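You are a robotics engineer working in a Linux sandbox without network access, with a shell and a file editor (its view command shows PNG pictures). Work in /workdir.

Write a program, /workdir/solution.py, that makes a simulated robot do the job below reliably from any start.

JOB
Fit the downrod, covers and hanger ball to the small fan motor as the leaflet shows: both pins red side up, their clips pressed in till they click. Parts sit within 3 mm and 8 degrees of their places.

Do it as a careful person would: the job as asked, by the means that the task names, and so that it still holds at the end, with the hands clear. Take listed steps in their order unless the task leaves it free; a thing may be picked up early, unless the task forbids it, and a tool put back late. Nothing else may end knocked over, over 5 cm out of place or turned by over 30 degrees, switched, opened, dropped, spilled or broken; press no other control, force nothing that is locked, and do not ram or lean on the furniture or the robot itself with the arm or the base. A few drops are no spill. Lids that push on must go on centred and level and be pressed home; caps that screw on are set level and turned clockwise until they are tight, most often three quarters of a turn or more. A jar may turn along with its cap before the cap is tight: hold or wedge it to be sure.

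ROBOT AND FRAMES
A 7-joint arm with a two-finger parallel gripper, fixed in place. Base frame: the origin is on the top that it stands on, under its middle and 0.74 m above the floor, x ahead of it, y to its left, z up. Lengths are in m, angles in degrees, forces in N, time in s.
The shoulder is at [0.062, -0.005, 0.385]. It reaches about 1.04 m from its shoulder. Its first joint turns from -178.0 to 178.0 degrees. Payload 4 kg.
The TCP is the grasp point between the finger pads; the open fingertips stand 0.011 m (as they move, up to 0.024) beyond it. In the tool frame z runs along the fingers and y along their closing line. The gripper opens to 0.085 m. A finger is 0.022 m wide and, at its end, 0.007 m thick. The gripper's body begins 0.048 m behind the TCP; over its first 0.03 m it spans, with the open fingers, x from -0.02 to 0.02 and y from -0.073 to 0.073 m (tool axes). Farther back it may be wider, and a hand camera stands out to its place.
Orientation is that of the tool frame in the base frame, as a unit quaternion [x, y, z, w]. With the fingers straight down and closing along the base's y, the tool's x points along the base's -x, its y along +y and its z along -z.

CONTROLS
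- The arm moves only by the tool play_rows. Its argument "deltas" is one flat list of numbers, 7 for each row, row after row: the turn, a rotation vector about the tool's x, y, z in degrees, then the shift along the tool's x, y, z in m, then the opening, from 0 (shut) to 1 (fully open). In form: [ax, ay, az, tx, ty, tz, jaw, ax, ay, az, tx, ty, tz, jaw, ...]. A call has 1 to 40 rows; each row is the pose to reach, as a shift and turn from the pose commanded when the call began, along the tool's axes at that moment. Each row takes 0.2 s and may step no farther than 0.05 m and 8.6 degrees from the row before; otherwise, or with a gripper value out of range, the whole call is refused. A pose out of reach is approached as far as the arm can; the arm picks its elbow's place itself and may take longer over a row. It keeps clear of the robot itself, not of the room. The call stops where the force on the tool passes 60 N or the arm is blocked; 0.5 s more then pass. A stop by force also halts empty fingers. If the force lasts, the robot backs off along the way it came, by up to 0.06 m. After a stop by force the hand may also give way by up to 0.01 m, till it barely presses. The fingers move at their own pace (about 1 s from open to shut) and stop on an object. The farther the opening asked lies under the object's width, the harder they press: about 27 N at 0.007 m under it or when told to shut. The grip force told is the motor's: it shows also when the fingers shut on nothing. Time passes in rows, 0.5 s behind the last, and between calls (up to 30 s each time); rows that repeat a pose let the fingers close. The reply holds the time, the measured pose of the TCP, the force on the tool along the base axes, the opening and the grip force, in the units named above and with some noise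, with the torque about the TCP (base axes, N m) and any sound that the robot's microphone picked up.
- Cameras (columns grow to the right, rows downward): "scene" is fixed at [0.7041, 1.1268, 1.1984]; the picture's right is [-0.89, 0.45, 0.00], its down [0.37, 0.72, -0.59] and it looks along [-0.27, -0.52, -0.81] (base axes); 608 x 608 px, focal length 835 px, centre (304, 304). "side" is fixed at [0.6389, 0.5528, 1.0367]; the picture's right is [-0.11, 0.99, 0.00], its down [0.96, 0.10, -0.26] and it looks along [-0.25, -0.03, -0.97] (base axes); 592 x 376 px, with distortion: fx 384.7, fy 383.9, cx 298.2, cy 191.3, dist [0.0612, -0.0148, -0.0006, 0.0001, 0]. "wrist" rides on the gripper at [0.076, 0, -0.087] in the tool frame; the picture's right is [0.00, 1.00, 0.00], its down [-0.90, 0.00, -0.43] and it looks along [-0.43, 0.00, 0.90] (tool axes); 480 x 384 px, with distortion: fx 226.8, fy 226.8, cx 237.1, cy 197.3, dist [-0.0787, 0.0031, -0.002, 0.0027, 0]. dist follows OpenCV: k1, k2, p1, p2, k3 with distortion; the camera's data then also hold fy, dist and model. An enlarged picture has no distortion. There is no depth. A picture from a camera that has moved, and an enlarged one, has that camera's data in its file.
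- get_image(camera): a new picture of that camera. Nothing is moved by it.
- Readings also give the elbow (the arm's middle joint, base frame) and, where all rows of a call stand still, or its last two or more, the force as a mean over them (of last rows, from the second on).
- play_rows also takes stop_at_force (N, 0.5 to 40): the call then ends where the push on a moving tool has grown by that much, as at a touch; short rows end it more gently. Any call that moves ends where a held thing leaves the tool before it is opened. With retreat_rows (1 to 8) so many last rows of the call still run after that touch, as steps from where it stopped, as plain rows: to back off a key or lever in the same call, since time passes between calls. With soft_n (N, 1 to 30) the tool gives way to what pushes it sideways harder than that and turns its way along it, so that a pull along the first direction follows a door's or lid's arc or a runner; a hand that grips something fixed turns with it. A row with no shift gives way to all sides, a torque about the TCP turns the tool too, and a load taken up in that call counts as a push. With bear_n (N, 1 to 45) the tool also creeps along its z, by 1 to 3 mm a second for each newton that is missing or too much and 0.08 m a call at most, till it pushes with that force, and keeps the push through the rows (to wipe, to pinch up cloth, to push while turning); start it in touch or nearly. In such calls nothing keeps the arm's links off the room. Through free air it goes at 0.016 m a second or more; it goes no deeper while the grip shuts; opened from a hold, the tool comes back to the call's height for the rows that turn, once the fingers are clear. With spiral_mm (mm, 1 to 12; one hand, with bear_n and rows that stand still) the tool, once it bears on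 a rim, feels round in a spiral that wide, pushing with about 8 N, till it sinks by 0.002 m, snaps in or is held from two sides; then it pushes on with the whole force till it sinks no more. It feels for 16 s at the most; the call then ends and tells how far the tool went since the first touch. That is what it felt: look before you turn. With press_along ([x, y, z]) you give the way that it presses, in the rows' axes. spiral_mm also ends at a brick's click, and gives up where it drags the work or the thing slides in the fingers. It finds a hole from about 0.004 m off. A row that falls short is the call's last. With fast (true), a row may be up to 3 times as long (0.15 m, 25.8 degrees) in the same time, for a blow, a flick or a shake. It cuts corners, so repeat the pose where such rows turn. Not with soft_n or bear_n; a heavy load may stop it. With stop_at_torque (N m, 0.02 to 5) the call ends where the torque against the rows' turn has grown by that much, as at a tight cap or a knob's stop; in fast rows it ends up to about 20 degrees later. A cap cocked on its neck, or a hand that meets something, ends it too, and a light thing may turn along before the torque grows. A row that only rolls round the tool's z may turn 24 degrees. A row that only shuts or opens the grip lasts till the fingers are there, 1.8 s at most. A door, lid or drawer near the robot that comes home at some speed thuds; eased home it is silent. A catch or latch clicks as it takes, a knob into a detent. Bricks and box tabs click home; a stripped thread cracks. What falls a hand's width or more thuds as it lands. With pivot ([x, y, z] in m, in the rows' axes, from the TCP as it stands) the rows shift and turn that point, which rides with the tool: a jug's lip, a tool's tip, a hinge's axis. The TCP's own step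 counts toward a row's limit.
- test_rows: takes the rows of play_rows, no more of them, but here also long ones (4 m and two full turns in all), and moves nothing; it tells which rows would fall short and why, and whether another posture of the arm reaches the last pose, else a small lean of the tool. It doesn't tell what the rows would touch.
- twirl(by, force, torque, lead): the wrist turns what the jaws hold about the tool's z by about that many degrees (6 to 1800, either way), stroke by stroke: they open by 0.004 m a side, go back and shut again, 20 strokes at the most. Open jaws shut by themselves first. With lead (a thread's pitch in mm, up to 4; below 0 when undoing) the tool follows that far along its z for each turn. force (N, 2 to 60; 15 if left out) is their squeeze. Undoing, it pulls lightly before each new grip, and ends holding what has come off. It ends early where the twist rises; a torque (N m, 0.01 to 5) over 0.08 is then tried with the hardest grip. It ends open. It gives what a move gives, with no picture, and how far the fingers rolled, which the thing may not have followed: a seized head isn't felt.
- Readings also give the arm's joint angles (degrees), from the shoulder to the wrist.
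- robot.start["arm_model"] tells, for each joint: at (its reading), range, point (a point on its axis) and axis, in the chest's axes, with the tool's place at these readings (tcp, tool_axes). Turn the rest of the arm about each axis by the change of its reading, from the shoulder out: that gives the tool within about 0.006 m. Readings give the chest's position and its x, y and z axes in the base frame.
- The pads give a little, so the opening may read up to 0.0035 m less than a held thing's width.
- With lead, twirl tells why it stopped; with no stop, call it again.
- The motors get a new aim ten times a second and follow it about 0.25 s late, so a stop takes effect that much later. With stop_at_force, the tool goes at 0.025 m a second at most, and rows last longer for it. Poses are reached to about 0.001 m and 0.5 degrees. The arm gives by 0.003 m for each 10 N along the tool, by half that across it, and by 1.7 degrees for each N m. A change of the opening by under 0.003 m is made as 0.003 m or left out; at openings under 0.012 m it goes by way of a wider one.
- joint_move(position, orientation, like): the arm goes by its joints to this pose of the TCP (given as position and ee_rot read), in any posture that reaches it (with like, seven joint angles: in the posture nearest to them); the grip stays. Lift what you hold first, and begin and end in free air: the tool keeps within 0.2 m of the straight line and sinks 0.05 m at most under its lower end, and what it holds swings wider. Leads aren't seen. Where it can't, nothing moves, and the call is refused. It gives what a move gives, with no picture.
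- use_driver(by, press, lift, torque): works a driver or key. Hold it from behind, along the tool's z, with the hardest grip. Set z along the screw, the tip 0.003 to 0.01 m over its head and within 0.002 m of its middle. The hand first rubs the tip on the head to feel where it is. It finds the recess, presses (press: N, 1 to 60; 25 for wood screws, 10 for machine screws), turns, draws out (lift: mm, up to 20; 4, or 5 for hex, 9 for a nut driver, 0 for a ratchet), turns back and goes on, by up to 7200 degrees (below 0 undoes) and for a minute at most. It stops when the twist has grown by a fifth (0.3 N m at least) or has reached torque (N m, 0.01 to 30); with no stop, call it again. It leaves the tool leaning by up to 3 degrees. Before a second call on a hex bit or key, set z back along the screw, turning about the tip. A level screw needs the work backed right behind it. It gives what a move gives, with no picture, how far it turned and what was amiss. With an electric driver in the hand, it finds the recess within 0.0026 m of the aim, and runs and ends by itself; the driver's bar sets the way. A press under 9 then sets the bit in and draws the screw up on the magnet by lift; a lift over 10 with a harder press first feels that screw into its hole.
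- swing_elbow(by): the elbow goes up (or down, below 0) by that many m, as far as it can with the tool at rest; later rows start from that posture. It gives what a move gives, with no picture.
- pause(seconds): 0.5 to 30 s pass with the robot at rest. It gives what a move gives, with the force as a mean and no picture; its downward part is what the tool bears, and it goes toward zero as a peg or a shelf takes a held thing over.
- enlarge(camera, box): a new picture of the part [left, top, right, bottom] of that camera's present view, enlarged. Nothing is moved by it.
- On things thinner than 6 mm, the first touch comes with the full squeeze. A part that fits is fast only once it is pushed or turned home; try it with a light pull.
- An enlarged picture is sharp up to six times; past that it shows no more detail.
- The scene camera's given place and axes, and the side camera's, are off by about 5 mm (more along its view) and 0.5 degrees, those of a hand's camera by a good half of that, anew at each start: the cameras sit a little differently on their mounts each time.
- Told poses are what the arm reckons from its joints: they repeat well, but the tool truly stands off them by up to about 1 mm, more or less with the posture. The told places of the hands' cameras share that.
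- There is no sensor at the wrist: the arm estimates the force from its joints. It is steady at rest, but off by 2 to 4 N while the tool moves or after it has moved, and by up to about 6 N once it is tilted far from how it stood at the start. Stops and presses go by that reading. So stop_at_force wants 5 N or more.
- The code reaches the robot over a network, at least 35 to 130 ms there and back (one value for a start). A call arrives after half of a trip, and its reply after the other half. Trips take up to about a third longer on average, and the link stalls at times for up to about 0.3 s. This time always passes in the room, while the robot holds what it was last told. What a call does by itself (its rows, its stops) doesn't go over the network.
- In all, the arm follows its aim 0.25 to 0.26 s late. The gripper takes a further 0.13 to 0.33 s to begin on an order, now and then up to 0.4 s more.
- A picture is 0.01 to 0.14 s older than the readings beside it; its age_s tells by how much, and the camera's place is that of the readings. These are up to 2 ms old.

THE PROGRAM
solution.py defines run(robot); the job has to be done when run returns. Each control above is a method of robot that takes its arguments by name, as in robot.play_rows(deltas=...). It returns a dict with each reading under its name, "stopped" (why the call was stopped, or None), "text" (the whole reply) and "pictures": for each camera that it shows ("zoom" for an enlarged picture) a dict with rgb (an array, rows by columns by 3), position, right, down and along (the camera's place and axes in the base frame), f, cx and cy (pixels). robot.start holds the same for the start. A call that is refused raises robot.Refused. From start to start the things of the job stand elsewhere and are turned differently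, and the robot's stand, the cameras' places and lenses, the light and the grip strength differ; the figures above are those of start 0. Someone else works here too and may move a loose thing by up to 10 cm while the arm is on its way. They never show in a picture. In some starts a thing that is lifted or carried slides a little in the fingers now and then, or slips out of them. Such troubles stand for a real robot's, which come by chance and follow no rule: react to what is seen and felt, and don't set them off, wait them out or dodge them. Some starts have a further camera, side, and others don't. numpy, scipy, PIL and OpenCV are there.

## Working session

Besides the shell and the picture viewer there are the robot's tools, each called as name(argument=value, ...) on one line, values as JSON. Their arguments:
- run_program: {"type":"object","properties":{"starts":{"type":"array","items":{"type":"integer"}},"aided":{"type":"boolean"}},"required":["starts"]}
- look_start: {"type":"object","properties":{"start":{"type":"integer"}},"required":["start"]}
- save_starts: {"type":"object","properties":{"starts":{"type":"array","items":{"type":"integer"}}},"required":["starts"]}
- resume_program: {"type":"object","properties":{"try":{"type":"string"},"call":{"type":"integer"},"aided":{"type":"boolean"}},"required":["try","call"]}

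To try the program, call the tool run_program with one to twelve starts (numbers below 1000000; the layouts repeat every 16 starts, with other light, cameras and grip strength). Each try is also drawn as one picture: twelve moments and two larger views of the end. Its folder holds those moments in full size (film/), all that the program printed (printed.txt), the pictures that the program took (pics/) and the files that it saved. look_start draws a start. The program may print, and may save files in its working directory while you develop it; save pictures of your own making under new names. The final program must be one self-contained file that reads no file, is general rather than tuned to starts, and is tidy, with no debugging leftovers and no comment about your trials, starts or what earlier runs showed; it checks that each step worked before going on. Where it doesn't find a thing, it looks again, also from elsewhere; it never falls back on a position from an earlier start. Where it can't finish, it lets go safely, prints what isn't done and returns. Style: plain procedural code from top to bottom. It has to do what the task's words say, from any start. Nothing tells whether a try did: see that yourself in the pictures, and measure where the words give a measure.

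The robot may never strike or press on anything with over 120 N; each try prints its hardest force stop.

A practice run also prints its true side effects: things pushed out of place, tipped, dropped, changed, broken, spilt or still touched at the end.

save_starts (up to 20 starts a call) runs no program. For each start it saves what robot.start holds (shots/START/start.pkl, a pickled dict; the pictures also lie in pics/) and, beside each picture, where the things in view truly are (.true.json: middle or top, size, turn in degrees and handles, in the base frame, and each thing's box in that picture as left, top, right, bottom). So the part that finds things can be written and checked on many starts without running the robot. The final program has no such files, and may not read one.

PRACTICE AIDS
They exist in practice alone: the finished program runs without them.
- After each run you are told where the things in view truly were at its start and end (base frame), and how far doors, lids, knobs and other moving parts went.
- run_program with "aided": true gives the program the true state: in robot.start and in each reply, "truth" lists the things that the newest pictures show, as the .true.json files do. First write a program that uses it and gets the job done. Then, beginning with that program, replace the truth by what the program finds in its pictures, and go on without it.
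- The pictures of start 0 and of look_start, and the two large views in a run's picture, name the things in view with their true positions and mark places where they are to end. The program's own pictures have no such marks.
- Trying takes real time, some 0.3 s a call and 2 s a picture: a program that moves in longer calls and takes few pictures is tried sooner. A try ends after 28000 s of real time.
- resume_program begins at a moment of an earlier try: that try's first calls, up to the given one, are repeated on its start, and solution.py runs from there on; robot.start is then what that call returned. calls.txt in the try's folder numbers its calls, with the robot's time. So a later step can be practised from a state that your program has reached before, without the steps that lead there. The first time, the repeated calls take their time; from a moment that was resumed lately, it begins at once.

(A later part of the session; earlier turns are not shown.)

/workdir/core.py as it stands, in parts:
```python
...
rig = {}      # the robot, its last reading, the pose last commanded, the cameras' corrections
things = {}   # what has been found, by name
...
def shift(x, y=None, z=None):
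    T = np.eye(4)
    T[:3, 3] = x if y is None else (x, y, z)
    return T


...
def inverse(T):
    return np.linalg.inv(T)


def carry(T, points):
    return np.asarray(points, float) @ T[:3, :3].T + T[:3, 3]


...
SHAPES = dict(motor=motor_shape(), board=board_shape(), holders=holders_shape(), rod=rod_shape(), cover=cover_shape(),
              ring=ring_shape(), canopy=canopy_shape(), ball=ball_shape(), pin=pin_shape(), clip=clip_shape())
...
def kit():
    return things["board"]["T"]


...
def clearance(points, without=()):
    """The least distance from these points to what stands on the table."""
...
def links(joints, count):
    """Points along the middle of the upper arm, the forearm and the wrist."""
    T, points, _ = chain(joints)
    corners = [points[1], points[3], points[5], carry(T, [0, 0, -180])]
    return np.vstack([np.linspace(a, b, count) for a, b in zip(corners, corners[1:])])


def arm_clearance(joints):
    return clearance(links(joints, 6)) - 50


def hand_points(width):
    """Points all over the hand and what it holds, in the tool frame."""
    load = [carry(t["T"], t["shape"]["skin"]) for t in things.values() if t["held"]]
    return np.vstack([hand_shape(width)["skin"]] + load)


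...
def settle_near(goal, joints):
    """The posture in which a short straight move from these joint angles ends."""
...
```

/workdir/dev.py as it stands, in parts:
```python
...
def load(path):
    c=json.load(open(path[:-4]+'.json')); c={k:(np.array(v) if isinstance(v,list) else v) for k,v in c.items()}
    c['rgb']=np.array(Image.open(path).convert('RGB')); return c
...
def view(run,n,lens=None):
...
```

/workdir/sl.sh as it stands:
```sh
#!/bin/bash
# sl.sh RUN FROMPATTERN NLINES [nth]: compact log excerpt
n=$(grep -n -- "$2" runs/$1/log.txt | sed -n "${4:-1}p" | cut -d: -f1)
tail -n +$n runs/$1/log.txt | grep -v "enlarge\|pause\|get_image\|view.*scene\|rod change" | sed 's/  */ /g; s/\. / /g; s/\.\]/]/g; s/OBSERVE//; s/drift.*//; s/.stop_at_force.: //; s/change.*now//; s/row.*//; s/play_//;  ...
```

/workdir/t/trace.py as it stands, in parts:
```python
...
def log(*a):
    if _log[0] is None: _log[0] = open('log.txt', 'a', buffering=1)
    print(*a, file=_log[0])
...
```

```bash
cd /workdir && ls t/ && cat > t/slips.py <<'EOF'
import re,sys,glob,numpy as np
def V(x,k=0): return np.array(re.findall(r'\[([^\]]*)\]',x)[k].split(),float)
for f in sorted(glob.glob('runs/0[123]*_start*/log.txt')):
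    run=f.split('/')[1]
    if int(run[:3])<17: continue
    L=open(f).read().split('\n')
    for i,l in enumerate(L):
        if l.startswith('TROUBLE') and 'slipped' in l:
            if any('INJECT drop' in x for x in L[max(0,i-8):i]): continue
            C=[x for x in L[:i] if x.startswith(' #') and ' t ' in x]
            j=max(k for k in range(i) if L[k].startswith('>> pick'))
            lifts=[k for k in range(j,i) if L[k].startswith('>> lift')]
            t0=float([x for x in L[:lifts[0] if lifts else i] if x.startswith(' #') and ' t ' in x][-1].split(' t ')[1].split()[0])
            a,b=C[-2],C[-1]
            ph=[x for x in L[:i] if x.startswith('>>')][-1][3:].split()[0]
            after=[x for x in L[i:] if x.startswith('DONE') or 'not found' in x or 'no way' in x][:1]
            rec=[k for k in range(i,len(L)) if L[k].startswith('RECOGNISE '+' '.join(l.split()[2:-5])+' True')][:1]
            land=V([x for x in L[:rec[0]] if x.startswith('LIKELIEST')][-1]).round() if rec else None
            print(run[:3],run[9:],' '.join(l.split()[2:-5]),ph,b.split()[1],'dt %.1f..%.1f'%(float(a.split(' t ')[1].split()[0])-t0,float(b.split(' t ')[1].split()[0])-t0),V(a.split(' t ')[1]).round().astype(int),V(b.split(' t ')[1]).round().astype(int),'->',land,after[0][:22] if after else '')
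EOF
python3 -m t.slips
```

```text
b1.py
c1.py
c2.py
cal1.py
cal2.py
cams.py
cap.py
clip1.py
clipsum.py
col1.py
col2.py
collect.py
collect2.py
collect3.py
crop.py
cyaw.py
cyaw2.py
dbg1.py
dbg2.py
dbg3.py
dbg4.py
dbg5.py
duck.py
fit1.py
fit2.py
fit3.py
fit4.py
full.py
hold.py
insp.py
j1.py
j2.py
j3.py
jm.py
kit1.py
knock.py
lens.pkl
lowroll.py
mech.py
mock.py
moved.py
o1.py
o2.py
o3.py
off.py
p10.py
p11.py
p12.py
p13.py
p3.py
p5.py
p6.py
p7.py
p8.py
p9.py
pinst.py
plan1.py
plan2.py
press.py
press2.py
press3.py
q1.py
q2.py
r1.py
r2.py
rec2.py
rec3.py
red1.py
red2.py
resume.py
scan1.py
servo.py
show.py
sign.py
smoke.py
sq1.py
stress.py
sw1.py
sw2.py
sw3.py
sw4.py
sw5.py
tpin.py
tr1.py
tr2.py
tr3.py
trace.py
upin.py
v212.py
v222.py
when.py
yaw1.py
yaws.py
017 130 upper clip lift play_ dt 0.0..3.0 [-203 -109   69] [-208 -108  124] -> [-198. -118.   16.] DONE upper clip [0.  0
017 132 upper pin lay_down play_ dt 4.2..6.7 [314  96  82] [314  96 159] -> [271. 151.   7.] TROUBLE there is no wa
017 137 lower pin lift pause dt 3.0..4.1 [-105 -213   74] [-105 -213   74] -> [ -93. -195.   12.] DONE lower pin [0.5 0.
017 137 lower pin lift play_ dt 0.0..3.1 [ -58 -180   38] [ -57 -180   82] -> [ -33. -206.   10.] DONE lower pin [0.5 0.
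019 169 lower pin lift play_ dt 1.9..3.6 [-104 -213   44] [-104 -213   70] -> [-107. -201.    9.] DONE lower pin [0.5 0.
019 169 cover lift play_ dt 1.8..4.1 [ 332 -104  112] [ 333 -104  143] -> [ 345. -121.    8.] DONE cover [-0.1  0.2 
025 181 canopy bring_in play_ dt 4.8..9.3 [-165   24  116] [-166   23  334] -> [-195.   38.   32.] DONE canopy [0.5 0.6 0
025 181 upper pin lift play_ dt 1.8..2.4 [ 160 -192   52] [ 160 -192   57] -> [ 172. -203.    8.] DONE upper pin [0.5 0.
025 182 ball lift play_ dt 1.8..4.0 [274  55  77] [274  55 108] -> [277.  55.  10.] DONE ball [0.2 1.4 0.6
025 183 lower pin slide_home play_ dt -3.1..0.0 [ 40   4 124] [ 42   3 125] -> [ 35. 102.   8.] 
025 183 lower pin lay_down play_ dt 30.4..35.6 [ 107 -124   82] [ 110 -122   65] -> [  92. -131.   16.] 
026 190 canopy bring_in play_ dt 5.2..9.4 [-145   42  116] [-144   42  310] -> [-184.   37.   30.] DONE canopy [0.5 0.8 0
026 191 upper pin lay_down joint dt 7.9..10.8 [ 250 -183  189] [ 127 -150  168] -> [143. -81.  15.]   REFUSED joint_move i
027 204 lower pin lay_down joint dt 7.2..10.4 [209 129 160] [161  41 160] -> [119.  22.  16.]   REFUSED joint_move i
027 204 lower pin lay_down play_ dt 5.1..9.4 [290 -63  78] [286 -47 159] -> [255. -65.  16.]   REFUSED joint_move i
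027 204 lower pin lift play_ dt 1.8..2.9 [146 -72  51] [145 -72  65] -> [135. -85.  16.]   REFUSED joint_move i
027 204 upper pin lift play_ dt 1.7..2.9 [ -37 -155   53] [ -37 -155   68] -> [ -43. -154.   15.] TROUBLE not found: upp
027 204 upper pin lay_down play_ dt 4.9..10.8 [ -61 -161   81] [ -61 -161  250] -> None TROUBLE not found: upp
027 208 canopy bring_in play_ dt 5.7..9.0 [-147   47  116] [-147   47  194] -> [-205.   62.   10.] DONE canopy [0.5 0.4 0
027 208 canopy lift pause dt 4.0..5.1 [-146   46  116] [-147   46  116] -> [-196.   58.    9.] DONE canopy [0.5 0.4 0
027 210 canopy bring_in play_ dt 4.9..9.7 [-179  125  116] [-180  126  189] -> [-220.   88.    9.] DONE canopy [0.4 1.  0
029 213 upper pin lay_down joint dt 18.1..20.5 [  85 -181  396] [  71 -171  399] -> [ 132. -149.   17.] DONE upper pin [0.1 1.
029 214 ball lift pause dt 3.8..5.0 [275  55 108] [276  54 108] -> [277.  56.   9.] DONE ball [-0.3  0.3  
029 217 rod lift play_ dt 1.8..3.7 [175  64 171] [175  64 203] -> [176.  65.   9.] DONE rod [0.  0.5 0.3]
029 217 lower pin bring_in play_ dt 5.1..9.0 [-103 -212   73] [-103 -212  157] -> None TROUBLE not found: low
029 220 lower pin bring_in play_ dt 4.9..8.4 [148 -60  83] [148 -60 203] -> [103. -26.  17.]   REFUSED joint_move i
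029 223 lower pin lift play_ dt 1.8..3.2 [ 130 -103   51] [ 130 -103   73] -> [ 116. -115.   16.]   REFUSED joint_move i
029 223 lower pin lift play_ dt 1.7..3.2 [ 132 -104   52] [ 132 -104   72] -> [ 113. -102.   16.]   REFUSED joint_move i
030 175 upper pin lay_down play_ dt 127.1..129.8 [ 104 -153  340] [ 104 -154   94] -> [ 109. -131.   14.]   REFUSED joint_move i
030 191 ring bring_in play_ dt 18.8..20.3 [  -3 -142  442] [  30 -123  446] -> [  79. -144.    9.] DONE ring [-0.   0.4  
030 222 rod lift play_ dt 1.9..3.8 [176  65 172] [176  65 200] -> [174.  66.   9.] DONE rod [-0.2  0.3  0
030 222 lower pin bring_in play_ dt 5.3..9.3 [ 111 -135   83] [  96 -124  243] -> [ 107. -126.   16.] DONE lower pin [-0.2  
030 222 upper pin lay_down play_ dt 11.4..16.7 [  52 -141  130] [  97 -164  143] -> [ 162. -141.   16.]   REFUSED joint_move i
030 224 ring bring_in play_ dt 5.1..14.4 [-268 -102   78] [-268 -101  246] -> [-261. -103.    9.]   REFUSED joint_move i
030 224 ring bring_in play_ dt 5.2..14.8 [-266 -103   79] [-266 -103  340] -> [-263. -103.    9.]   REFUSED joint_move i
030 225 rod bring_in joint dt 8.1..9.7 [175  66 340] [110  28 344] -> [132.  37.  11.] DONE rod [-0.2  0.4  0
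030 226 lower pin lift play_ dt 0.0..1.6 [332  73  38] [333  73  51] -> [335.  57.  13.] DONE lower pin [0.2 0.
031 218 lower pin bring_in play_ dt 15.0..17.2 [ 133 -131  340] [116 -82 326] -> [166.   7.  16.]   REFUSED joint_move i
031 218 lower pin bring_in play_ dt 5.1..8.5 [ -95 -127   83] [ -95 -128  150] -> [ -69. -137.   18.]   REFUSED joint_move i
031 218 lower pin bring_in play_ dt 5.2..8.8 [ -86 -131   83] [ -86 -132  206] -> [-117. -119.   16.]   REFUSED joint_move i
031 218 lower pin lift play_ dt 1.7..4.0 [-103 -154   51] [-103 -154   82] -> [-111. -141.   17.]   REFUSED joint_move i
031 218 lower pin lay_down play_ dt 23.0..24.3 [-320 -118  280] [-319 -119  203] -> [-289. -120.   18.] DONE lower pin [-0.4  
031 225 ball bring_in joint dt 10.0..12.2 [255  60 369] [210  30 385] -> [218.  30.   9.] DONE ball [-0.3  0.3  
031 225 upper pin bring_in joint dt 10.4..12.1 [ -10 -148  340] [  -8 -146  340] -> [ -66. -160.   15.]   REFUSED joint_move i
032 228 upper pin lift play_ dt 1.8..3.9 [317  98  54] [317  99  86] -> [292. 118.  14.]   REFUSED joint_move i
032 229 upper pin roll_upright play_ dt -8.4..0.0 [ 37   1 242] [ 37   4 234] -> None 
032 229 upper pin roll_upright play_ dt -10.2..0.0 [ 38  -3 242] [ 38   1 238] -> None 
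032 232 upper pin lay_down play_ dt 19.6..21.0 [  70 -160  250] [  71 -160  136] -> None TROUBLE not found: upp
```

```bash
cd /workdir && python3 -m t.lowroll 032_start234 | cut -c1-200; ./sl.sh 032_start234 ">> let_go ball" 150
```

```text
032_start234
   v124[>> find_hole lower clip]:2
   v126[>> press_down lower clip 2.5]:0
   v152[>> press_down lower clip 7]:2
   v164[>> inspect_clip lower clip]:0
   v186[>> let_go ball]:3
   v196[>> lay_down upper pin]:17
   v230[>> slide_home upper pin]:15
   v250[>> lay_down upper pin]:19
   v278[>> slide_home upper pin]:21
   v282[>> slide_home upper pin]:17
   v286[>> slide_home upper pin]:15
   v296[>> slide_home upper pin]:32
   v308[>> slide_home upper pin]:49
   v367[>> press_down upper clip 7]:44
>> let_go ball
 #410  t 555.6 [-1.4 -0 247.5] [16.1 -12 179.6] F [0.4 0.8 4.8] w 50.1 
 #411  t 558.0 [-1.8 0.3 297.8] [16.1 -12 179.6] F [-0 -0.8 1.5] w 50.1 
 v186 ok ['ball', 'rod'] [] 0.89 [[0.83, 1.0], [0.94, 1.0]]  ball  [-0.4 -0.4 194.8] [-0.9 0.1 0.1] misfit [-0 1.5 2.1]
DONE ball [-0 1.5 2.1] [-0.4 -0.4 194.8] [-0.9 0.1 0.1]
==== checkpoint ball call 414
PLAN upper pin cpu 1 None
PLAN upper pin cpu 9 ('[5.5 -16.3 24.8] [90 -45 180]', 'w 11 cost 28', 'place [-78.6 -155.8 16.5] [-85.1 -6.6 -0]')
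>> pick upper pin
 #415  t 572.0 [-1.6 0.2 297.8] [16.1 -12 179.6] F [0.7 -1 1.8] w 22.1 
 #416  t 574.5 [-1.8 0.6 340.2] [16.1 -12 179.6] F [-1.6 -0.2 0] w 22.1 
 #417 joint t 578.6 [92.8 -209.3 339.5] [-50.1 -43.2 -166.6] F [-1.5 -0.1 3.8] w 22.1 [4 34 -8 90 7 12 -15]
 #418  t 581.3 [93.2 -209.3 77.1] [-50 -43.3 -166.7] F [-1.1 1.8 4.3] w 22.1 
 v188 ok ['upper pin'] [] 0.76 [[0.66, 0.92], [0.85, 1.0]]  upper pin  [114.9 -206.7 8.2] [-131.1 8.8 3.7] 
 #422  {8} t 585.7 [94.4 -203.1 45.1] [-50.3 -48 -167.4] F [-0.6 0.6 4.3] w 22.1 
 v190 ok ['upper pin'] [] 0.87 [[0.89, 0.94], [0.86, 1.0]]  upper pin  [114.4 -206.4 8.2] [-131.9 9.1 -0.2] 
 #426  {8} t 589.9 [96.4 -201.4 32.6] [-50.9 -44.1 -167.1] F [-0.7 -0.6 5.9] w 22.1 
 #427  t 591.8 [96.5 -201.5 32.7] [-50.9 -44.1 -167.1] F [-0.6 -0.5 5.9] w 10.9 
>> lift upper pin
 #428  {20} t 593.5 [96.6 -201.6 46.9] [-50.9 -44.1 -167.1] F [-1.1 0.2 2.5] w 10.9 
 #429  t 595.7 [96.6 -201.3 77.2] [-50.9 -44.1 -167.1] F [-2.5 0.1 3.4] w 10.9 
 #430  {10} t 600.0 [147.9 -134.7 82.5] [-51.5 -44.4 -166.9] F [-2.1 0.1 3.4] w 10.9 {'the wrist leant on something, up to 14 N': ''} 
 v192 ok ['upper pin'] [] 0.80 [[0.77, 0.96], [0.84, 0.98]]  upper pin  [166.6 -139.2 57.9] [-132.8 9.1 0.9] 
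 v194LIKELIEST upper pin of 72 q 0.85 colour 0.89 [0.1 -0.4 -0.3] [-0.6 0.9 0.3] cpu 4
SLID? upper pin False
>> lay_down upper pin
 #436  t 608.5 [148.2 -127.7 190.5] [-51.1 -44 -167.3] F [-0.4 0.8 2.9] w 10.9 {'the wrist leant on something, up to 14 N': ''} 
 #437 joint t 614.6 [-95.2 -160.5 190.4] [11.4 -44.1 171.4] F [-0.5 -2.3 4.1] w 10.9 [-21 41 -5 117 86 -35 -23]
 #438  t 616.1 [-94.9 -160.4 88.2] [11.4 -44.1 171.4] F [-1.3 0.2 3.3] w 10.9 
 v196 ok ['upper pin'] [] 0.89 [[0.88, 0.96], [0.9, 0.92]]  upper pin  [-79.2 -156.5 62] [-85.1 -6.5 -1.9] 
 #442  {6} t 620.3 [-95.3 -159.9 48.1] [11.8 -45.8 171] F [-1.1 0.1 5.3] w 10.9 
 #443  {6} t 622.2 [-95.3 -160.2 41.5] [12.4 -46.2 170.7] F [-0.8 -1 5.7] w 10.9 
>> let_go upper pin
 #444  t 623.6 [-95.4 -160.2 41.2] [12.4 -46.2 170.7] F [-0.7 -0.1 4.6] w 22.1 
 #445  t 626.0 [-95.8 -160.1 90.7] [12.4 -46.2 170.7] F [-0.6 -0.3 2.8] w 22.1 
 #446  t 627.7 [-95.8 -159.4 160.3] [12.4 -46.2 170.7] F [-2.3 0.1 2.6] w 22.1 
 #447 joint t 632.6 [-72.1 -145.7 166.2] [-38.5 -10 -179.9] F [-1.3 -1.6 2.2] w 22.1 [5 41 -2 96 2 32 -2]
 v198LIKELIEST upper pin of 16 q 0.92 colour 0.91 [-78.6 -156.6 16.6] [-85.1 -5.9 0.6] cpu 2
LIKELIEST upper pin of 5 q 0.92 colour 0.91 [-78.5 -156.6 16.8] [-85.2 -5.8 0.6] cpu 1
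RECOGNISE upper pin True True [-78.4 -155.9 16.4] [-84.9 -6.8 0.1] cpu 3
PLAN upper pin cpu 4 ('[11.5 0 21.7] [0 0 180]', 'w 12 cost -12', 'direct short 0 roll 0')
>> pick upper pin
 #451  t 642.2 [-72.3 -145.9 166.1] [-38.5 -10 -179.9] F [-1.3 -1.7 2.3] w 31.9 
 #452  t 643.4 [-72.3 -145.9 166.1] [-38.5 -10 -179.9] F [-1.3 -1.8 2.2] w 24.1 
 #453 joint t 647.2 [-78.1 -165.3 129.9] [-85.3 -5.8 -179.5] F [-1 -2.3 1.7] w 24.1 [7 48 0 89 6 39 -51]
 #454  t 648.4 [-78.4 -166.5 84.3] [-85.2 -5.8 -179.5] F [0.6 -1 1.3] w 24.1 
 v200 ok ['upper pin'] [] 0.89 [[0.87, 1.0], [0.9, 1.0]]  upper pin  [-79.3 -156.3 16.5] [-84.8 -6.5 -1.4] 
 #458  {8} t 652.6 [-76.8 -165.1 54.2] [-84.8 -6.7 178.6] F [0.3 -0.7 1.7] w 24.1 
 v202 ok ['upper pin'] [] 0.83 [[0.9, 1.0], [0.6, 0.12]]  upper pin  [-78.8 -156 16.2] [-84.7 -6.5 -0.8] 
 #462  {8} t 657.0 [-77.8 -164.9 39.6] [-84.6 -6.4 178.8] F [-0.1 -1.2 3] w 24.1 
 #463  t 658.4 [-78 -164.9 39.5] [-84.6 -6.5 178.7] F [-0.2 -1.2 3.1] w 12.0 
>> lift upper pin
 #464  {20} t 660.2 [-78.1 -164.6 53] [-84.6 -6.4 178.8] F [-0.4 -1.7 0.8] w 12.0 
 #465  t 662.4 [-78.2 -164.6 84.5] [-84.6 -6.4 178.8] F [0.5 -1.2 1.7] w 12.0 
 v204 ok ['upper pin'] [] 0.85 [[0.85, 1.0], [0.0, 0.0]]  upper pin  [-79.5 -155.4 60.4] [-84.9 -6.3 -1.6] 
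>> bring_in upper pin
 #469  t 668.7 [-78.1 -164.8 340.4] [-84.6 -6.4 178.8] F [-0.1 -1.3 1.3] w 12.0 
 #470 joint t 673.1 [86.1 1 339.8] [1.3 -0.3 -179.3] F [-1.4 -1.8 0.6] w 12.0 [26 45 -1 50 0 84 20]
 #471  t 674.6 [85.4 1.2 248.2] [1.2 -0.3 -179.3] F [-0.8 -0.9 2.8] w 12.0 
 v206 ok ['ball'] [] 0.65 [[0.48, 0.21], [0.74, 0.74]]  ball  [1 3.1 194.8] [-0.9 0.1 0.1] misfit [-0 4.4 2.1]
>> show_pin upper pin
 #475  t 678.8 [87.8 8.5 248.8] [41.5 -0.1 -179.4] F [-1.2 -1.1 0.3] w 12.0 
 v212 ok ['upper pin', 'ball', 'rod'] [] 0.87 [[0.77, 1.0], [0.96, 0.56]]  upper pin  [78.9 1.8 226.8] [41.2 0.2 -0.2] misfit [61.5 3.1 40.1]
 ball  [1.1 3.6 194.7] [-1 0.4 0.4] misfit [0 1.8 2.3]
 #479  t 684.4 [85.5 1.2 249] [1.7 0 -179.2] F [0.1 -1.6 0.2] w 12.0 
 v214 ok ['upper pin', 'ball', 'rod'] [] 0.81 [[0.84, 1.0], [0.79, 0.07]]  upper pin  [72.8 2.7 226.4] [1.6 0.2 0.7] misfit [55.8 2.9 0.8]
 ball  [0.7 4.6 194.4] [-0.9 0.5 0.7] misfit [-0.4 3 2.2]
 #483  {8} t 688.6 [80.6 3.8 249] [1.2 -0.1 -179.9] F [-0.2 -0.8 0.2] w 12.0 
 v216 ok ['upper pin', 'ball', 'rod'] [] 0.83 [[0.82, 1.0], [0.77, 0.07]]  upper pin  [69.7 3.7 226.8] [1.2 0.1 0.2] misfit [53.1 2.1 0.2]
 ball  [0.2 4.6 193.9] [0 0.6 0.8] misfit [-1.1 3.8 1.5]
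 #487  {8} t 692.3 [76.1 5.6 248.1] [1.2 -0.5 179.8] F [-0.7 -1.1 1.2] w 12.0 
 v218 ok ['upper pin', 'ball', 'rod'] [] 0.83 [[0.84, 1.0], [0.76, 0.07]]  upper pin  [66.1 4.1 226.4] [1.3 -0.3 -0.2] misfit [49.1 0.7 0.4]
 ball  [0.7 3.9 193.9] [-0.2 0.7 1] misfit [-1.1 3.2 1.8]
 #491  {8} t 695.2 [73.1 6.4 247.7] [0.7 -0.1 -179.9] F [0.1 -0.9 1.3] w 12.0 
>> slide_home upper pin
 #492  {7.0} t 697.2 [65 6 248.5] [0.7 -0.1 -179.9] F [0.7 -2.4 2.5] w 12.0 
 v220 ok ['ball'] [] 0.66 [[0.53, 0.15], [0.71, 0.61]]  ball  [-5 3.7 193.9] [-0.2 0.7 1] misfit [-1.1 7.9 1.8]
 v222 ok ['upper pin', 'ball', 'rod'] [] 0.77 [[0.8, 1.0], [0.65, 0.09]]  upper pin  [50.9 5.6 225.9] [0.6 0.4 -0.1] misfit [42.4 1 0.7]
 ball  [-7.1 3.7 193.6] [1.1 -0.6 0.5] misfit [-1.4 4.6 0.8]
 #498  {15} t 702.1 [70.2 6.4 247.5] [0.7 -0 -179.9] F [-0.4 0.5 2.5] w 12.0 
 #499  t 702.8 [69.9 6.1 248.6] [0.7 -0.1 -179.9] F [-0.9 0.1 1.4] w 12.0 
 #500  {7.5} t 704.8 [61.8 5.9 249.1] [0.7 -0.1 -179.9] F [2.7 -0.1 2.2] w 12.0 
 v224 ok ['ball'] [] 0.66 [[0.49, 0.24], [0.75, 0.55]]  ball  [-6 3.8 193.6] [1.1 -0.6 0.5] misfit [-1.4 3.8 0.8]
 v226 ok ['upper pin', 'ball', 'rod'] [] 0.79 [[0.82, 1.0], [0.66, 0.09]]  upper pin  [47.6 4.8 226.4] [0.7 0.5 0.2] misfit [39.6 1.1 0.7]
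 ball  [-7.3 3.6 193.4] [1.6 -1.3 0.6] misfit [-1.6 4.5 1.5]
 #506  {7.5} t 709.8 [57.5 7.2 250.6] [0.9 -0.8 179.9] F [9.5 -0.6 3] w 12.0 
 v228 ok ['ball'] [] 0.60 [[0.46, 0.28], [0.7, 0.56]]  ball  [-10.5 4.8 193.4] [1.6 -1.3 0.6] misfit [-1.6 7.8 1.5]
 v230 ok ['upper pin', 'ball', 'rod'] [] 0.81 [[0.83, 1.0], [0.64, 0.09]]  upper pin  [42.7 6 226] [0.9 -0 0.2] misfit [39.4 1.3 0.4]
 ball  [-11.5 4.2 193.3] [2.2 -2.1 0.6] misfit [-1.8 3.9 2.4]
 #512  {15} t 714.6 [59.8 6.8 249.4] [0.8 -0.5 -180] F [3.5 -1.4 1.7] w 12.0 
 #513  t 715.4 [59.8 6.7 249.4] [0.8 -0.5 -180] F [3.5 -1.6 1.7] w 12.0 
 #514  {7.5} t 717.0 [55.9 7.2 251.1] [1 -0.9 179.8] F [7.9 -0.9 2.9] w 12.0 
 v232 ok ['ball'] [] 0.58 [[0.4, 0.32], [0.7, 0.56]]  ball  [-11.5 4.7 193.3] [2.2 -2.1 0.6] misfit [-1.8 4.2 2.4]
 v234 ok ['upper pin', 'ball', 'rod'] [] 0.79 [[0.82, 1.0], [0.6, 0.09]]  upper pin  [43.3 5.8 227.6] [0.9 -0.2 0] misfit [41.2 2.7 0.3]
 ball  [-12.4 4.4 193.1] [2.8 -2.6 1] misfit [-1.9 4.5 3.2]
 #520  {15} t 722.3 [58.6 7 249.8] [0.8 -0.6 180] F [4.9 0.3 1.4] w 12.0 
 #521  t 723.2 [58.7 6.9 249.7] [0.8 -0.5 179.9] F [4.7 -0.4 3] w 12.0 
 #522  {8.0} t 724.8 [54.7 7.2 251.2] [0.9 -0.8 179.9] F [10.9 -0.4 4] w 12.0 
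 v236 ok ['ball'] [] 0.62 [[0.41, 0.3], [0.76, 0.54]]  ball  [-11.9 4.7 193.1] [2.8 -2.6 1] misfit [-1.9 4.5 3.2]
 v238 ok ['upper pin', 'ball', 'rod'] [] 0.87 [[0.87, 0.9], [0.88, 0.06]]  upper pin  [37.1 5.5 222.7] [0.5 -0.3 0.1] misfit [34.5 2.6 0.8]
 ball  [-11.8 4.3 193.3] [2.8 -2.9 1.1] misfit [-1.8 4.4 3.5]
 #528  {8.0} t 731.0 [41.2 5.8 247.2] [0.8 -0.1 180] F [0.4 -0.8 2.5] w 12.0 
```

```bash
cd /workdir && grep -H -o -E "^ #[0-9]+ [a-z_]+ .* t [0-9.]+ \[[^]]*\] \[[^]]*\].*(leant|struck|hit|brush)[^}]*" runs/0[123]*_start*/log.txt | sed 's/runs\///; s/\/log.txt//; s/  */ /g' | cut -c1-230 | head -60; echo; grep -h -o -E "\{'[^']*': [^}]*\}" runs/0[23]*_start*/log.txt | sed -E 's/[0-9]+(\.[0-9]+)?/N/g' | sort | uniq -c | sort -rn | head -30
```

```text
027_start203: #704 play_ {'stop_at_force': 7.0} t 1014.9 [ -4.3 10.4 234.2] [-30.6 -42.6 179.6] F [ 4.8 -2.4 1.3] w 36.0 {'the forearm leant on something, up to 4 N': '', 'stops so far': 1
032_start234: #430 play_ {'stop_at_force': 10} t 600.0 [ 147.9 -134.7 82.5] [ -51.5 -44.4 -166.9] F [-2.1 0.1 3.4] w 10.9 {'the wrist leant on something, up to 14 N': ''
032_start234: #431 pause {'seconds': 0.6} t 601.3 [ 147.9 -134.6 82.3] [ -51.5 -44.4 -166.9] F [-2.2 0.1 3.3] w 10.9 {'the wrist leant on something, up to 14 N': ''
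032_start234: #436 play_ t 608.5 [ 148.2 -127.7 190.5] [ -51.1 -44. -167.3] F [-0.4 0.8 2.9] w 10.9 {'the wrist leant on something, up to 14 N': ''

   9507 {'seconds': N}
   7484 {'stop_at_force': N}
    111 {'heard': 'snap'}
    104 {'stops so far': N}
     26 {'heard': 'thud'}
     25 {'weak lower clip': N, 'weak upper clip': N, 'skip': ['cover', 'ring', 'canopy']}
     20 {'weak lower clip': N, 'weak upper clip': N}
     20 {'out of reach, approached as far as the arm can': 'row N (row N: joint N at its end (N is at the shoulder); short by N m and N degrees)'}
     15 {'out of reach, approached as far as the arm can': 'row N (row N: joint N at its end (N is at the shoulder); short by N m and N degrees)', 'stops so far': N}
      8 {'weak upper clip': N, 'skip': ['cover', 'ring', 'canopy']}
      3 {'the wrist leant on something, up to N N': ''}
      1 {'yaw lower clip': N, 'yaw upper clip': -N}
      1 {'yaw lower clip': N, 'yaw upper clip': -N, 'drop canopy': N}
      1 {'yaw lower clip': -N, 'yaw upper clip': N}
      1 {'the forearm leant on something, up to N N': '', 'stops so far': N}
      1 {'roll lower pin': N, 'roll upper pin': -N}
      1 {'roll lower pin': -N, 'roll upper pin': N}
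      1 {'heard': 'thud, thud'}
      1 {'drop rod': N}
      1 {'drop cover': N, 'drop upper clip': N}
      1 {'drop ball': N, 'drop ring': N}
```

```bash
cd /workdir && cat dev.py | head -60; ./sl.sh 027_start203 "#700 " 12; grep -n -B3 -A12 "#704 " runs/027_start203/log.txt | grep -E "view|joint" | head
```

```text
import json,numpy as np,cv2
from PIL import Image
def load(path):
    c=json.load(open(path[:-4]+'.json')); c={k:(np.array(v) if isinstance(v,list) else v) for k,v in c.items()}
    c['rgb']=np.array(Image.open(path).convert('RGB')); return c
def pr(c,P):
    d=np.array(P)-c['position']; z=d@c['along']
    return np.stack([c['f']*(d@c['right'])/z+c['cx']-.5,c['f']*(d@c['down'])/z+c['cy']-.5],-1)
def rect(c,O,ex,ey,xr,yr,res=0.1,grid=5,shift=(0,0)):
    """rectified picture on a plane, mm grid"""
    xs=np.arange(xr[0],xr[1],res); ys=np.arange(yr[1],yr[0],-res)
    X,Y=np.meshgrid(xs,ys); P=np.array(O)+(X[...,None]*np.array(ex)+Y[...,None]*np.array(ey))/1000
    uv=(pr(c,P)+shift).astype(np.float32); im=cv2.remap(c['rgb'],uv[...,0],uv[...,1],cv2.INTER_CUBIC)
    ov=im.copy()
    for x in range(int(np.ceil(xr[0]/grid))*grid,int(xr[1]),grid):
        u=int(round((x-xr[0])/res)); cv2.line(ov,(u,0),(u,len(ys)),(0,255,255),1); 
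    for y in range(int(np.ceil(yr[0]/grid))*grid,int(yr[1]),grid):
        v=int(round((yr[1]-y)/res)); cv2.line(ov,(0,v),(len(xs),v),(0,255,255),1)
    im=cv2.addWeighted(im,.75,ov,.25,0)
    for x in range(int(np.ceil(xr[0]/grid))*grid,int(xr[1]),grid): cv2.putText(im,str(x),(int((x-xr[0])/res)+1,10),0,.35,(255,0,255))
    for y in range(int(np.ceil(yr[0]/grid))*grid,int(yr[1]),grid): cv2.putText(im,str(y),(0,int((yr[1]-y)/res)-1),0,.35,(255,0,255))
    return im
def tile(ims,cols,out):
    h=max(i.shape[0] for i in ims);w=max(i.shape[1] for i in ims)
    W=np.zeros((h*((len(ims)+cols-1)//cols),w*cols,3),np.uint8)
    for k,i in enumerate(ims): W[(k//cols)*h:(k//cols)*h+i.shape[0],(k%cols)*w:(k%cols)*w+i.shape[1]]=i
    Image.fromarray(W).save(out)
import pickle,core
from core import *
np.set_printoptions(precision=2,suppress=True,linewidth=200)
def lenses(): return dict(wrist=estimate(np.eye(4),[3,3,4,.3,.3,.3]),scene=estimate(np.eye(4),[5,5,10,.5,.5,.5]))
def view(run,n,lens=None):
    d=pickle.load(open(f'runs/{run}/view{n:03d}.pkl','rb')); p=d['picture']; p['rgb']=cv2.imdecode(p['rgb'],1)
    if lens is None:
        lens=lenses()
        for k in lens: lens[k]['T']=d['lens'][k]
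    if 'arm' not in rig: set_up(types.SimpleNamespace(start=pickle.load(open('shots/0/start.pkl','rb'))))
    if 'arm' in d: rig['arm']=d['arm']
    rig['joints']=d['joints'] if 'joints' in d else (postures(d['tool'],np.zeros(7)) or [np.zeros(7)])[0]
    rig.update(tool=d['tool'],width=d['width'],mount=d['mount'],lens=lens,drift=d.get('drift',np.eye(4)))
    v=make_view(p,d['camera']); v.update(id=n,things=d['things'],truth=d['truth'],call=d['call'],reading=d['tool']); return v
def draw(v,bodies=(),scale=1,others=(),text='',crop=None):
    im=cv2.resize(v['rgb'],None,fx=scale,fy=scale,interpolation=cv2.INTER_CUBIC if scale>1 else cv2.INTER_AREA)
    for b in bodies:
        P,T=outline(v,b,[o for o in others if o is not b])
        for u in (project(v,carry(placed(b,v),P))+.5)*scale-.5: im[min(int(round(u[1])),im.shape[0]-1),min(int(round(u[0])),im.shape[1]-1)]=(255,0,255)
    if crop: im=np.ascontiguousarray(im[int(crop[1]*scale):int(crop[3]*scale),int(crop[0]*scale):int(crop[2]*scale)])
    cv2.putText(im,f"{v.get('id','')} {text}",(2,12),0,.45,(0,255,255)); return im
def pt(T): return '%s %s'%(np.round(T[:3,3],2),np.round(Rotation.from_matrix(T[:3,:3]).as_euler('ZYX',degrees=True),2))
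from scipy.spatial import cKDTree
from scipy.optimize import least_squares
def refine(pairs,unknowns,par,rebuild,reaches=(6,4,3,2),others=(),psig=2.0):
    """joint fit of poses and shape parameters; rebuild(par) resets the bodies' shapes"""
    keys=list(par); p00=np.array([par[k] for k in keys],float)
    for reach in reaches:
        rebuild(par); obs=[]; pairs=[(v,b) for v,b in pairs if len(outline(v,b,[o for o in others if o is not b])[0])>3]
        for v,b in pairs:
            P,T=outline(v,b,[o for o in others if o is not b]); px,n=pixels_and_normals(v,b,P,T); o,c=nearest_edges(v,px,n,reach)
            obs.append((P,T,px+o[:,None]*n,n,np.sqrt(c)))
        T0=[u['T'].copy() for u in unknowns]; last=[None]
 v298 ok ['cover', 'rod'] ['motor'] 0.93 [[0.96, 0.57], [0.9, 1.0]]  cover  [-0.5 7.9 245] [-0.9 0 -0.1] misfit [162.6 0.2 0.7]
 #703  {8} t 1006.3 [-5.1 10.6 293] [-30.7 -42.5 179.5] F [2.9 -2.7 -0.5] w 36.0 STOP 
>> slide_home cover
 #704  {7.0} t 1014.9 [-4.3 10.4 234.2] [-30.6 -42.6 179.6] F [4.8 -2.4 1.3] w 36.0 {'the forearm leant on something, up to 4 N': '', 'stops so far': 
 #705  {7.0} t 1023.5 [-4 10.3 174.1] [-30.6 -42.5 179.6] F [2.6 -2 2.6] w 36.0 {'stops so far': 1} 
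 #706  {7.0} t 1024.7 [-2.8 10.1 172] [-30.6 -42.7 179.5] F [2.8 -1.4 5.4] w 36.0 {'stops so far': 1} 
 v300 ok ['cover', 'rod'] ['motor'] 0.86 [[0.88, 0.1], [0.87, 1.0]]  cover  [0.8 7.2 83.3] [-0.9 0.2 -0.1] misfit [0.9 0.5 0.5]
>> let_go cover
1512-   view 300 wrist
1514-   view 301 scene
```

```bash
cd /workdir && cat t/knock.py; rm -f v/a.png; python3 - <<'EOF'
import pickle,cv2,numpy as np,glob
from PIL import Image
print(sorted(glob.glob('runs/032_start234/film/*'))[:30])
d=pickle.load(open('shots/0/start.pkl','rb')); 
for k,v in d['arm_model'].items(): print(k,np.round(v,3).tolist())
EOF
```

```text
# motor displacements between consecutive views that have a joint move in between (aided runs)
import pickle,sys,re,numpy as np
for run in sys.argv[1:]:
    last=None; between=[]; phase=''
    for l in open(f'runs/{run}/log.txt'):
        if l.startswith('>>'): phase=l.strip()
        if ' joint ' in l or ' play_' in l: between.append(l)
        m=re.match(r'\s+view (\d+)',l)
        if not m: continue
        tr=pickle.load(open(f'runs/{run}/view{int(m[1]):03d}.pkl','rb'))['truth'] or []
        mo=[t for t in tr if 'motor' in t['name']]
        if not mo: continue
        c=np.r_[np.array(mo[0]['centre'][:2])*1000,mo[0]['yaw']]
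        if last is not None and np.abs(c-last).max()>1.5 and any(' joint ' in b for b in between):
            print(run,'v'+m[1],phase,'moved',(c-last).round())
            for b in between[-4:]: print('     ',re.sub(r' +',' ',re.sub(r'F \[.*?\]','',b.strip()))[:130])
        last=c; between=[]
['runs/032_start234/film/00_0s.png', 'runs/032_start234/film/01_37s.png', 'runs/032_start234/film/02_83s.png', 'runs/032_start234/film/03_144s.png', 'runs/032_start234/film/04_214s.png', 'runs/032_start234/film/05_287s.png', 'runs/032_start234/film/06_401s.png', 'runs/032_start234/film/07_553s.png', 'runs/032_start234/film/08_722s.png', 'runs/032_start234/film/09_891s.png', 'runs/032_start234/film/10_993s.png', 'runs/032_start234/film/11_1081s.png']
at [24.78, 35.56, -13.36, 78.96, 8.4, 66.54, 140.95]
range [[-175.0, 175.0], [-126.0, 126.0], [-175.0, 175.0], [2.0, 145.0], [-175.0, 175.0], [-117.0, 117.0], [-175.0, 175.0]]
point [[0.06, 0.0, -0.128], [0.062, -0.005, 0.0], [0.176, 0.041, 0.171], [0.283, 0.097, 0.343], [0.428, 0.223, 0.261], [0.503, 0.284, 0.218], [0.503, 0.284, 0.051]]
axis [[0.0, 0.0, 1.0], [-0.419, 0.908, 0.0], [-0.528, -0.244, -0.814], [-0.578, 0.804, 0.134], [-0.711, -0.578, 0.4], [-0.631, 0.776, 0.0], [0.002, 0.001, 1.0]]Traceback (most recent call last):
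  File "<stdin>", line 5, in <module>
    return _wrapfunc(a, 'round', decimals=decimals, out=out)
    return _wrapit(obj, method, *args, **kwds)
    result = getattr(arr, method)(*args, **kwds)
numpy._core._exceptions._UFuncOutputCastingError: Cannot cast ufunc 'multiply' output from dtype('float64') to dtype('bool') with casting rule 'same_kind'
```

```bash
cd /workdir && cat > t/lean1.py <<'EOF'
from dev import *
def scene(run,n):
    v=view(run,n); things.clear()
    for k,(T,h) in v['things'].items(): things[k]=dict(T=T,held=h,shape=SHAPES[k.split()[-1]])
    return v
def P(p,e):
    T=shift(np.array(p,float)); T[:3,:3]=Rotation.from_euler('ZYX',e,degrees=True).as_matrix(); return kit()@T
def report(T,q):
    q=settle_near(T,q); L=links(q,40); d=np.array([clearance(p[None],['table','board']) for p in L]); k=d.argmin()
    print('  arm_clr %.0f'%arm_clearance(q),'hand %.0f'%clearance(carry(T,hand_points(12)),['table','board','holders']),'axis dist %.0f at link %d frac %.2f'%(d[k],k//40,k%40/39),carry(inverse(kit()),L[k]).round(),'behind tcp',carry(inverse(T),L[k]).round(),q.round())
v=scene('032_start234',192); q=rig['joints']
for s in np.linspace(0,1,7): report(P(np.array([96.6,-201.3,77.2])*(1-s)+s*np.array([147.9,-134.7,82.5]),[-51.5,-44.4,-166.9]),q)
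for z in (100,130,160,190): report(P([148,-133,z],[-51.5,-44.4,-166.9]),q)
v=scene('027_start203',298); q=rig['joints']; print(q)
for z in (293,260,234,174): report(P([-4.3,10.4,z],[-30.6,-42.6,179.6]),q)
EOF
python3 -m t.lean1; python3 - <<'EOF'
from PIL import Image
import glob
f=sorted(glob.glob('/workdir/runs/032_start234/film/*'))
ims=[Image.open(x).convert('RGB') for x in (f[4],f[7],f[8],f[9])]
w,h=ims[0].size; print(w,h)
W=Image.new('RGB',(2*w,2*h))
for k,i in enumerate(ims): W.paste(i,(k%2*w,k//2*h))
W.save('/workdir/v/a.png')
EOF
```

```text
  arm_clr 51 hand 50 axis dist 100 at link 2 frac 0.44 [ -56. -102.  253.] behind tcp [  -0.    0. -253.] [ 12.  62.   1.  96.   2. -24. -15.]
  arm_clr 37 hand 43 axis dist 87 at link 2 frac 0.44 [-47. -91. 254.] behind tcp [  -0.    0. -253.] [ 14.  62.   2.  96.   0. -24. -15.]
  arm_clr 23 hand 37 axis dist 73 at link 2 frac 0.44 [-39. -80. 255.] behind tcp [  -0.    0. -253.] [ 16.  62.   3.  96.  -2. -23. -15.]
  arm_clr 10 hand 29 axis dist 60 at link 2 frac 0.44 [-30. -69. 256.] behind tcp [  -0.    0. -253.] [ 18.  62.   3.  95.  -3. -23. -15.]
  arm_clr -3 hand 24 axis dist 47 at link 2 frac 0.44 [-22. -58. 257.] behind tcp [  -0.    0. -253.] [ 21.  62.   4.  95.  -5. -22. -16.]
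  arm_clr -15 hand 22 axis dist 34 at link 2 frac 0.46 [-11. -48. 255.] behind tcp [  -0.    0. -250.] [ 23.  62.   5.  94.  -7. -21. -16.]
  arm_clr -24 hand 21 axis dist 24 at link 2 frac 0.49 [ -0. -38. 254.] behind tcp [  -0.    0. -246.] [ 25.  62.   6.  94.  -9. -21. -16.]
  arm_clr -18 hand 15 axis dist 32 at link 2 frac 0.62 [ 10. -43. 260.] behind tcp [  -0.    0. -230.] [ 25.  60.   7.  94.  -9. -19. -15.]
  arm_clr 1 hand 21 axis dist 51 at link 2 frac 0.79 [ 24. -52. 274.] behind tcp [  -0.    0. -207.] [ 26.  56.   7.  95.  -9. -16. -15.]
  arm_clr 21 hand 32 axis dist 71 at link 2 frac 0.95 [ 36. -60. 290.] behind tcp [  -0.    0. -187.] [ 26.  52.   8.  96. -10. -13. -15.]
  arm_clr 43 hand 52 axis dist 93 at link 2 frac 1.00 [ 40. -62. 315.] behind tcp [  -0.    0. -180.] [ 27.  49.   9.  96. -10. -10. -14.]
[ 95.6  10.3  32.  129.8  53.4  -0.6 -60.3]
  arm_clr -26 hand 21 axis dist 24 at link 0 frac 1.00 [-294.  263.  778.] behind tcp [  50.  -65. -613.] [109.  20.  52. 134.  47. -16. -56.]
  arm_clr -42 hand -1 axis dist 8 at link 0 frac 1.00 [-242.  279.  752.] behind tcp [  82. -106. -594.] [108.  28.  54. 137.  43. -26. -55.]
  arm_clr -35 hand -1 axis dist 6 at link 0 frac 0.95 [-216.  283.  710.] behind tcp [  86. -123. -568.] [107.  35.  54. 138.  40. -33. -54.]
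  arm_clr -25 hand -1 axis dist 17 at link 0 frac 0.72 [-215.  271.  581.] behind tcp [  44. -113. -513.] [104.  49.  52. 140.  32. -47. -52.]
640 400
```

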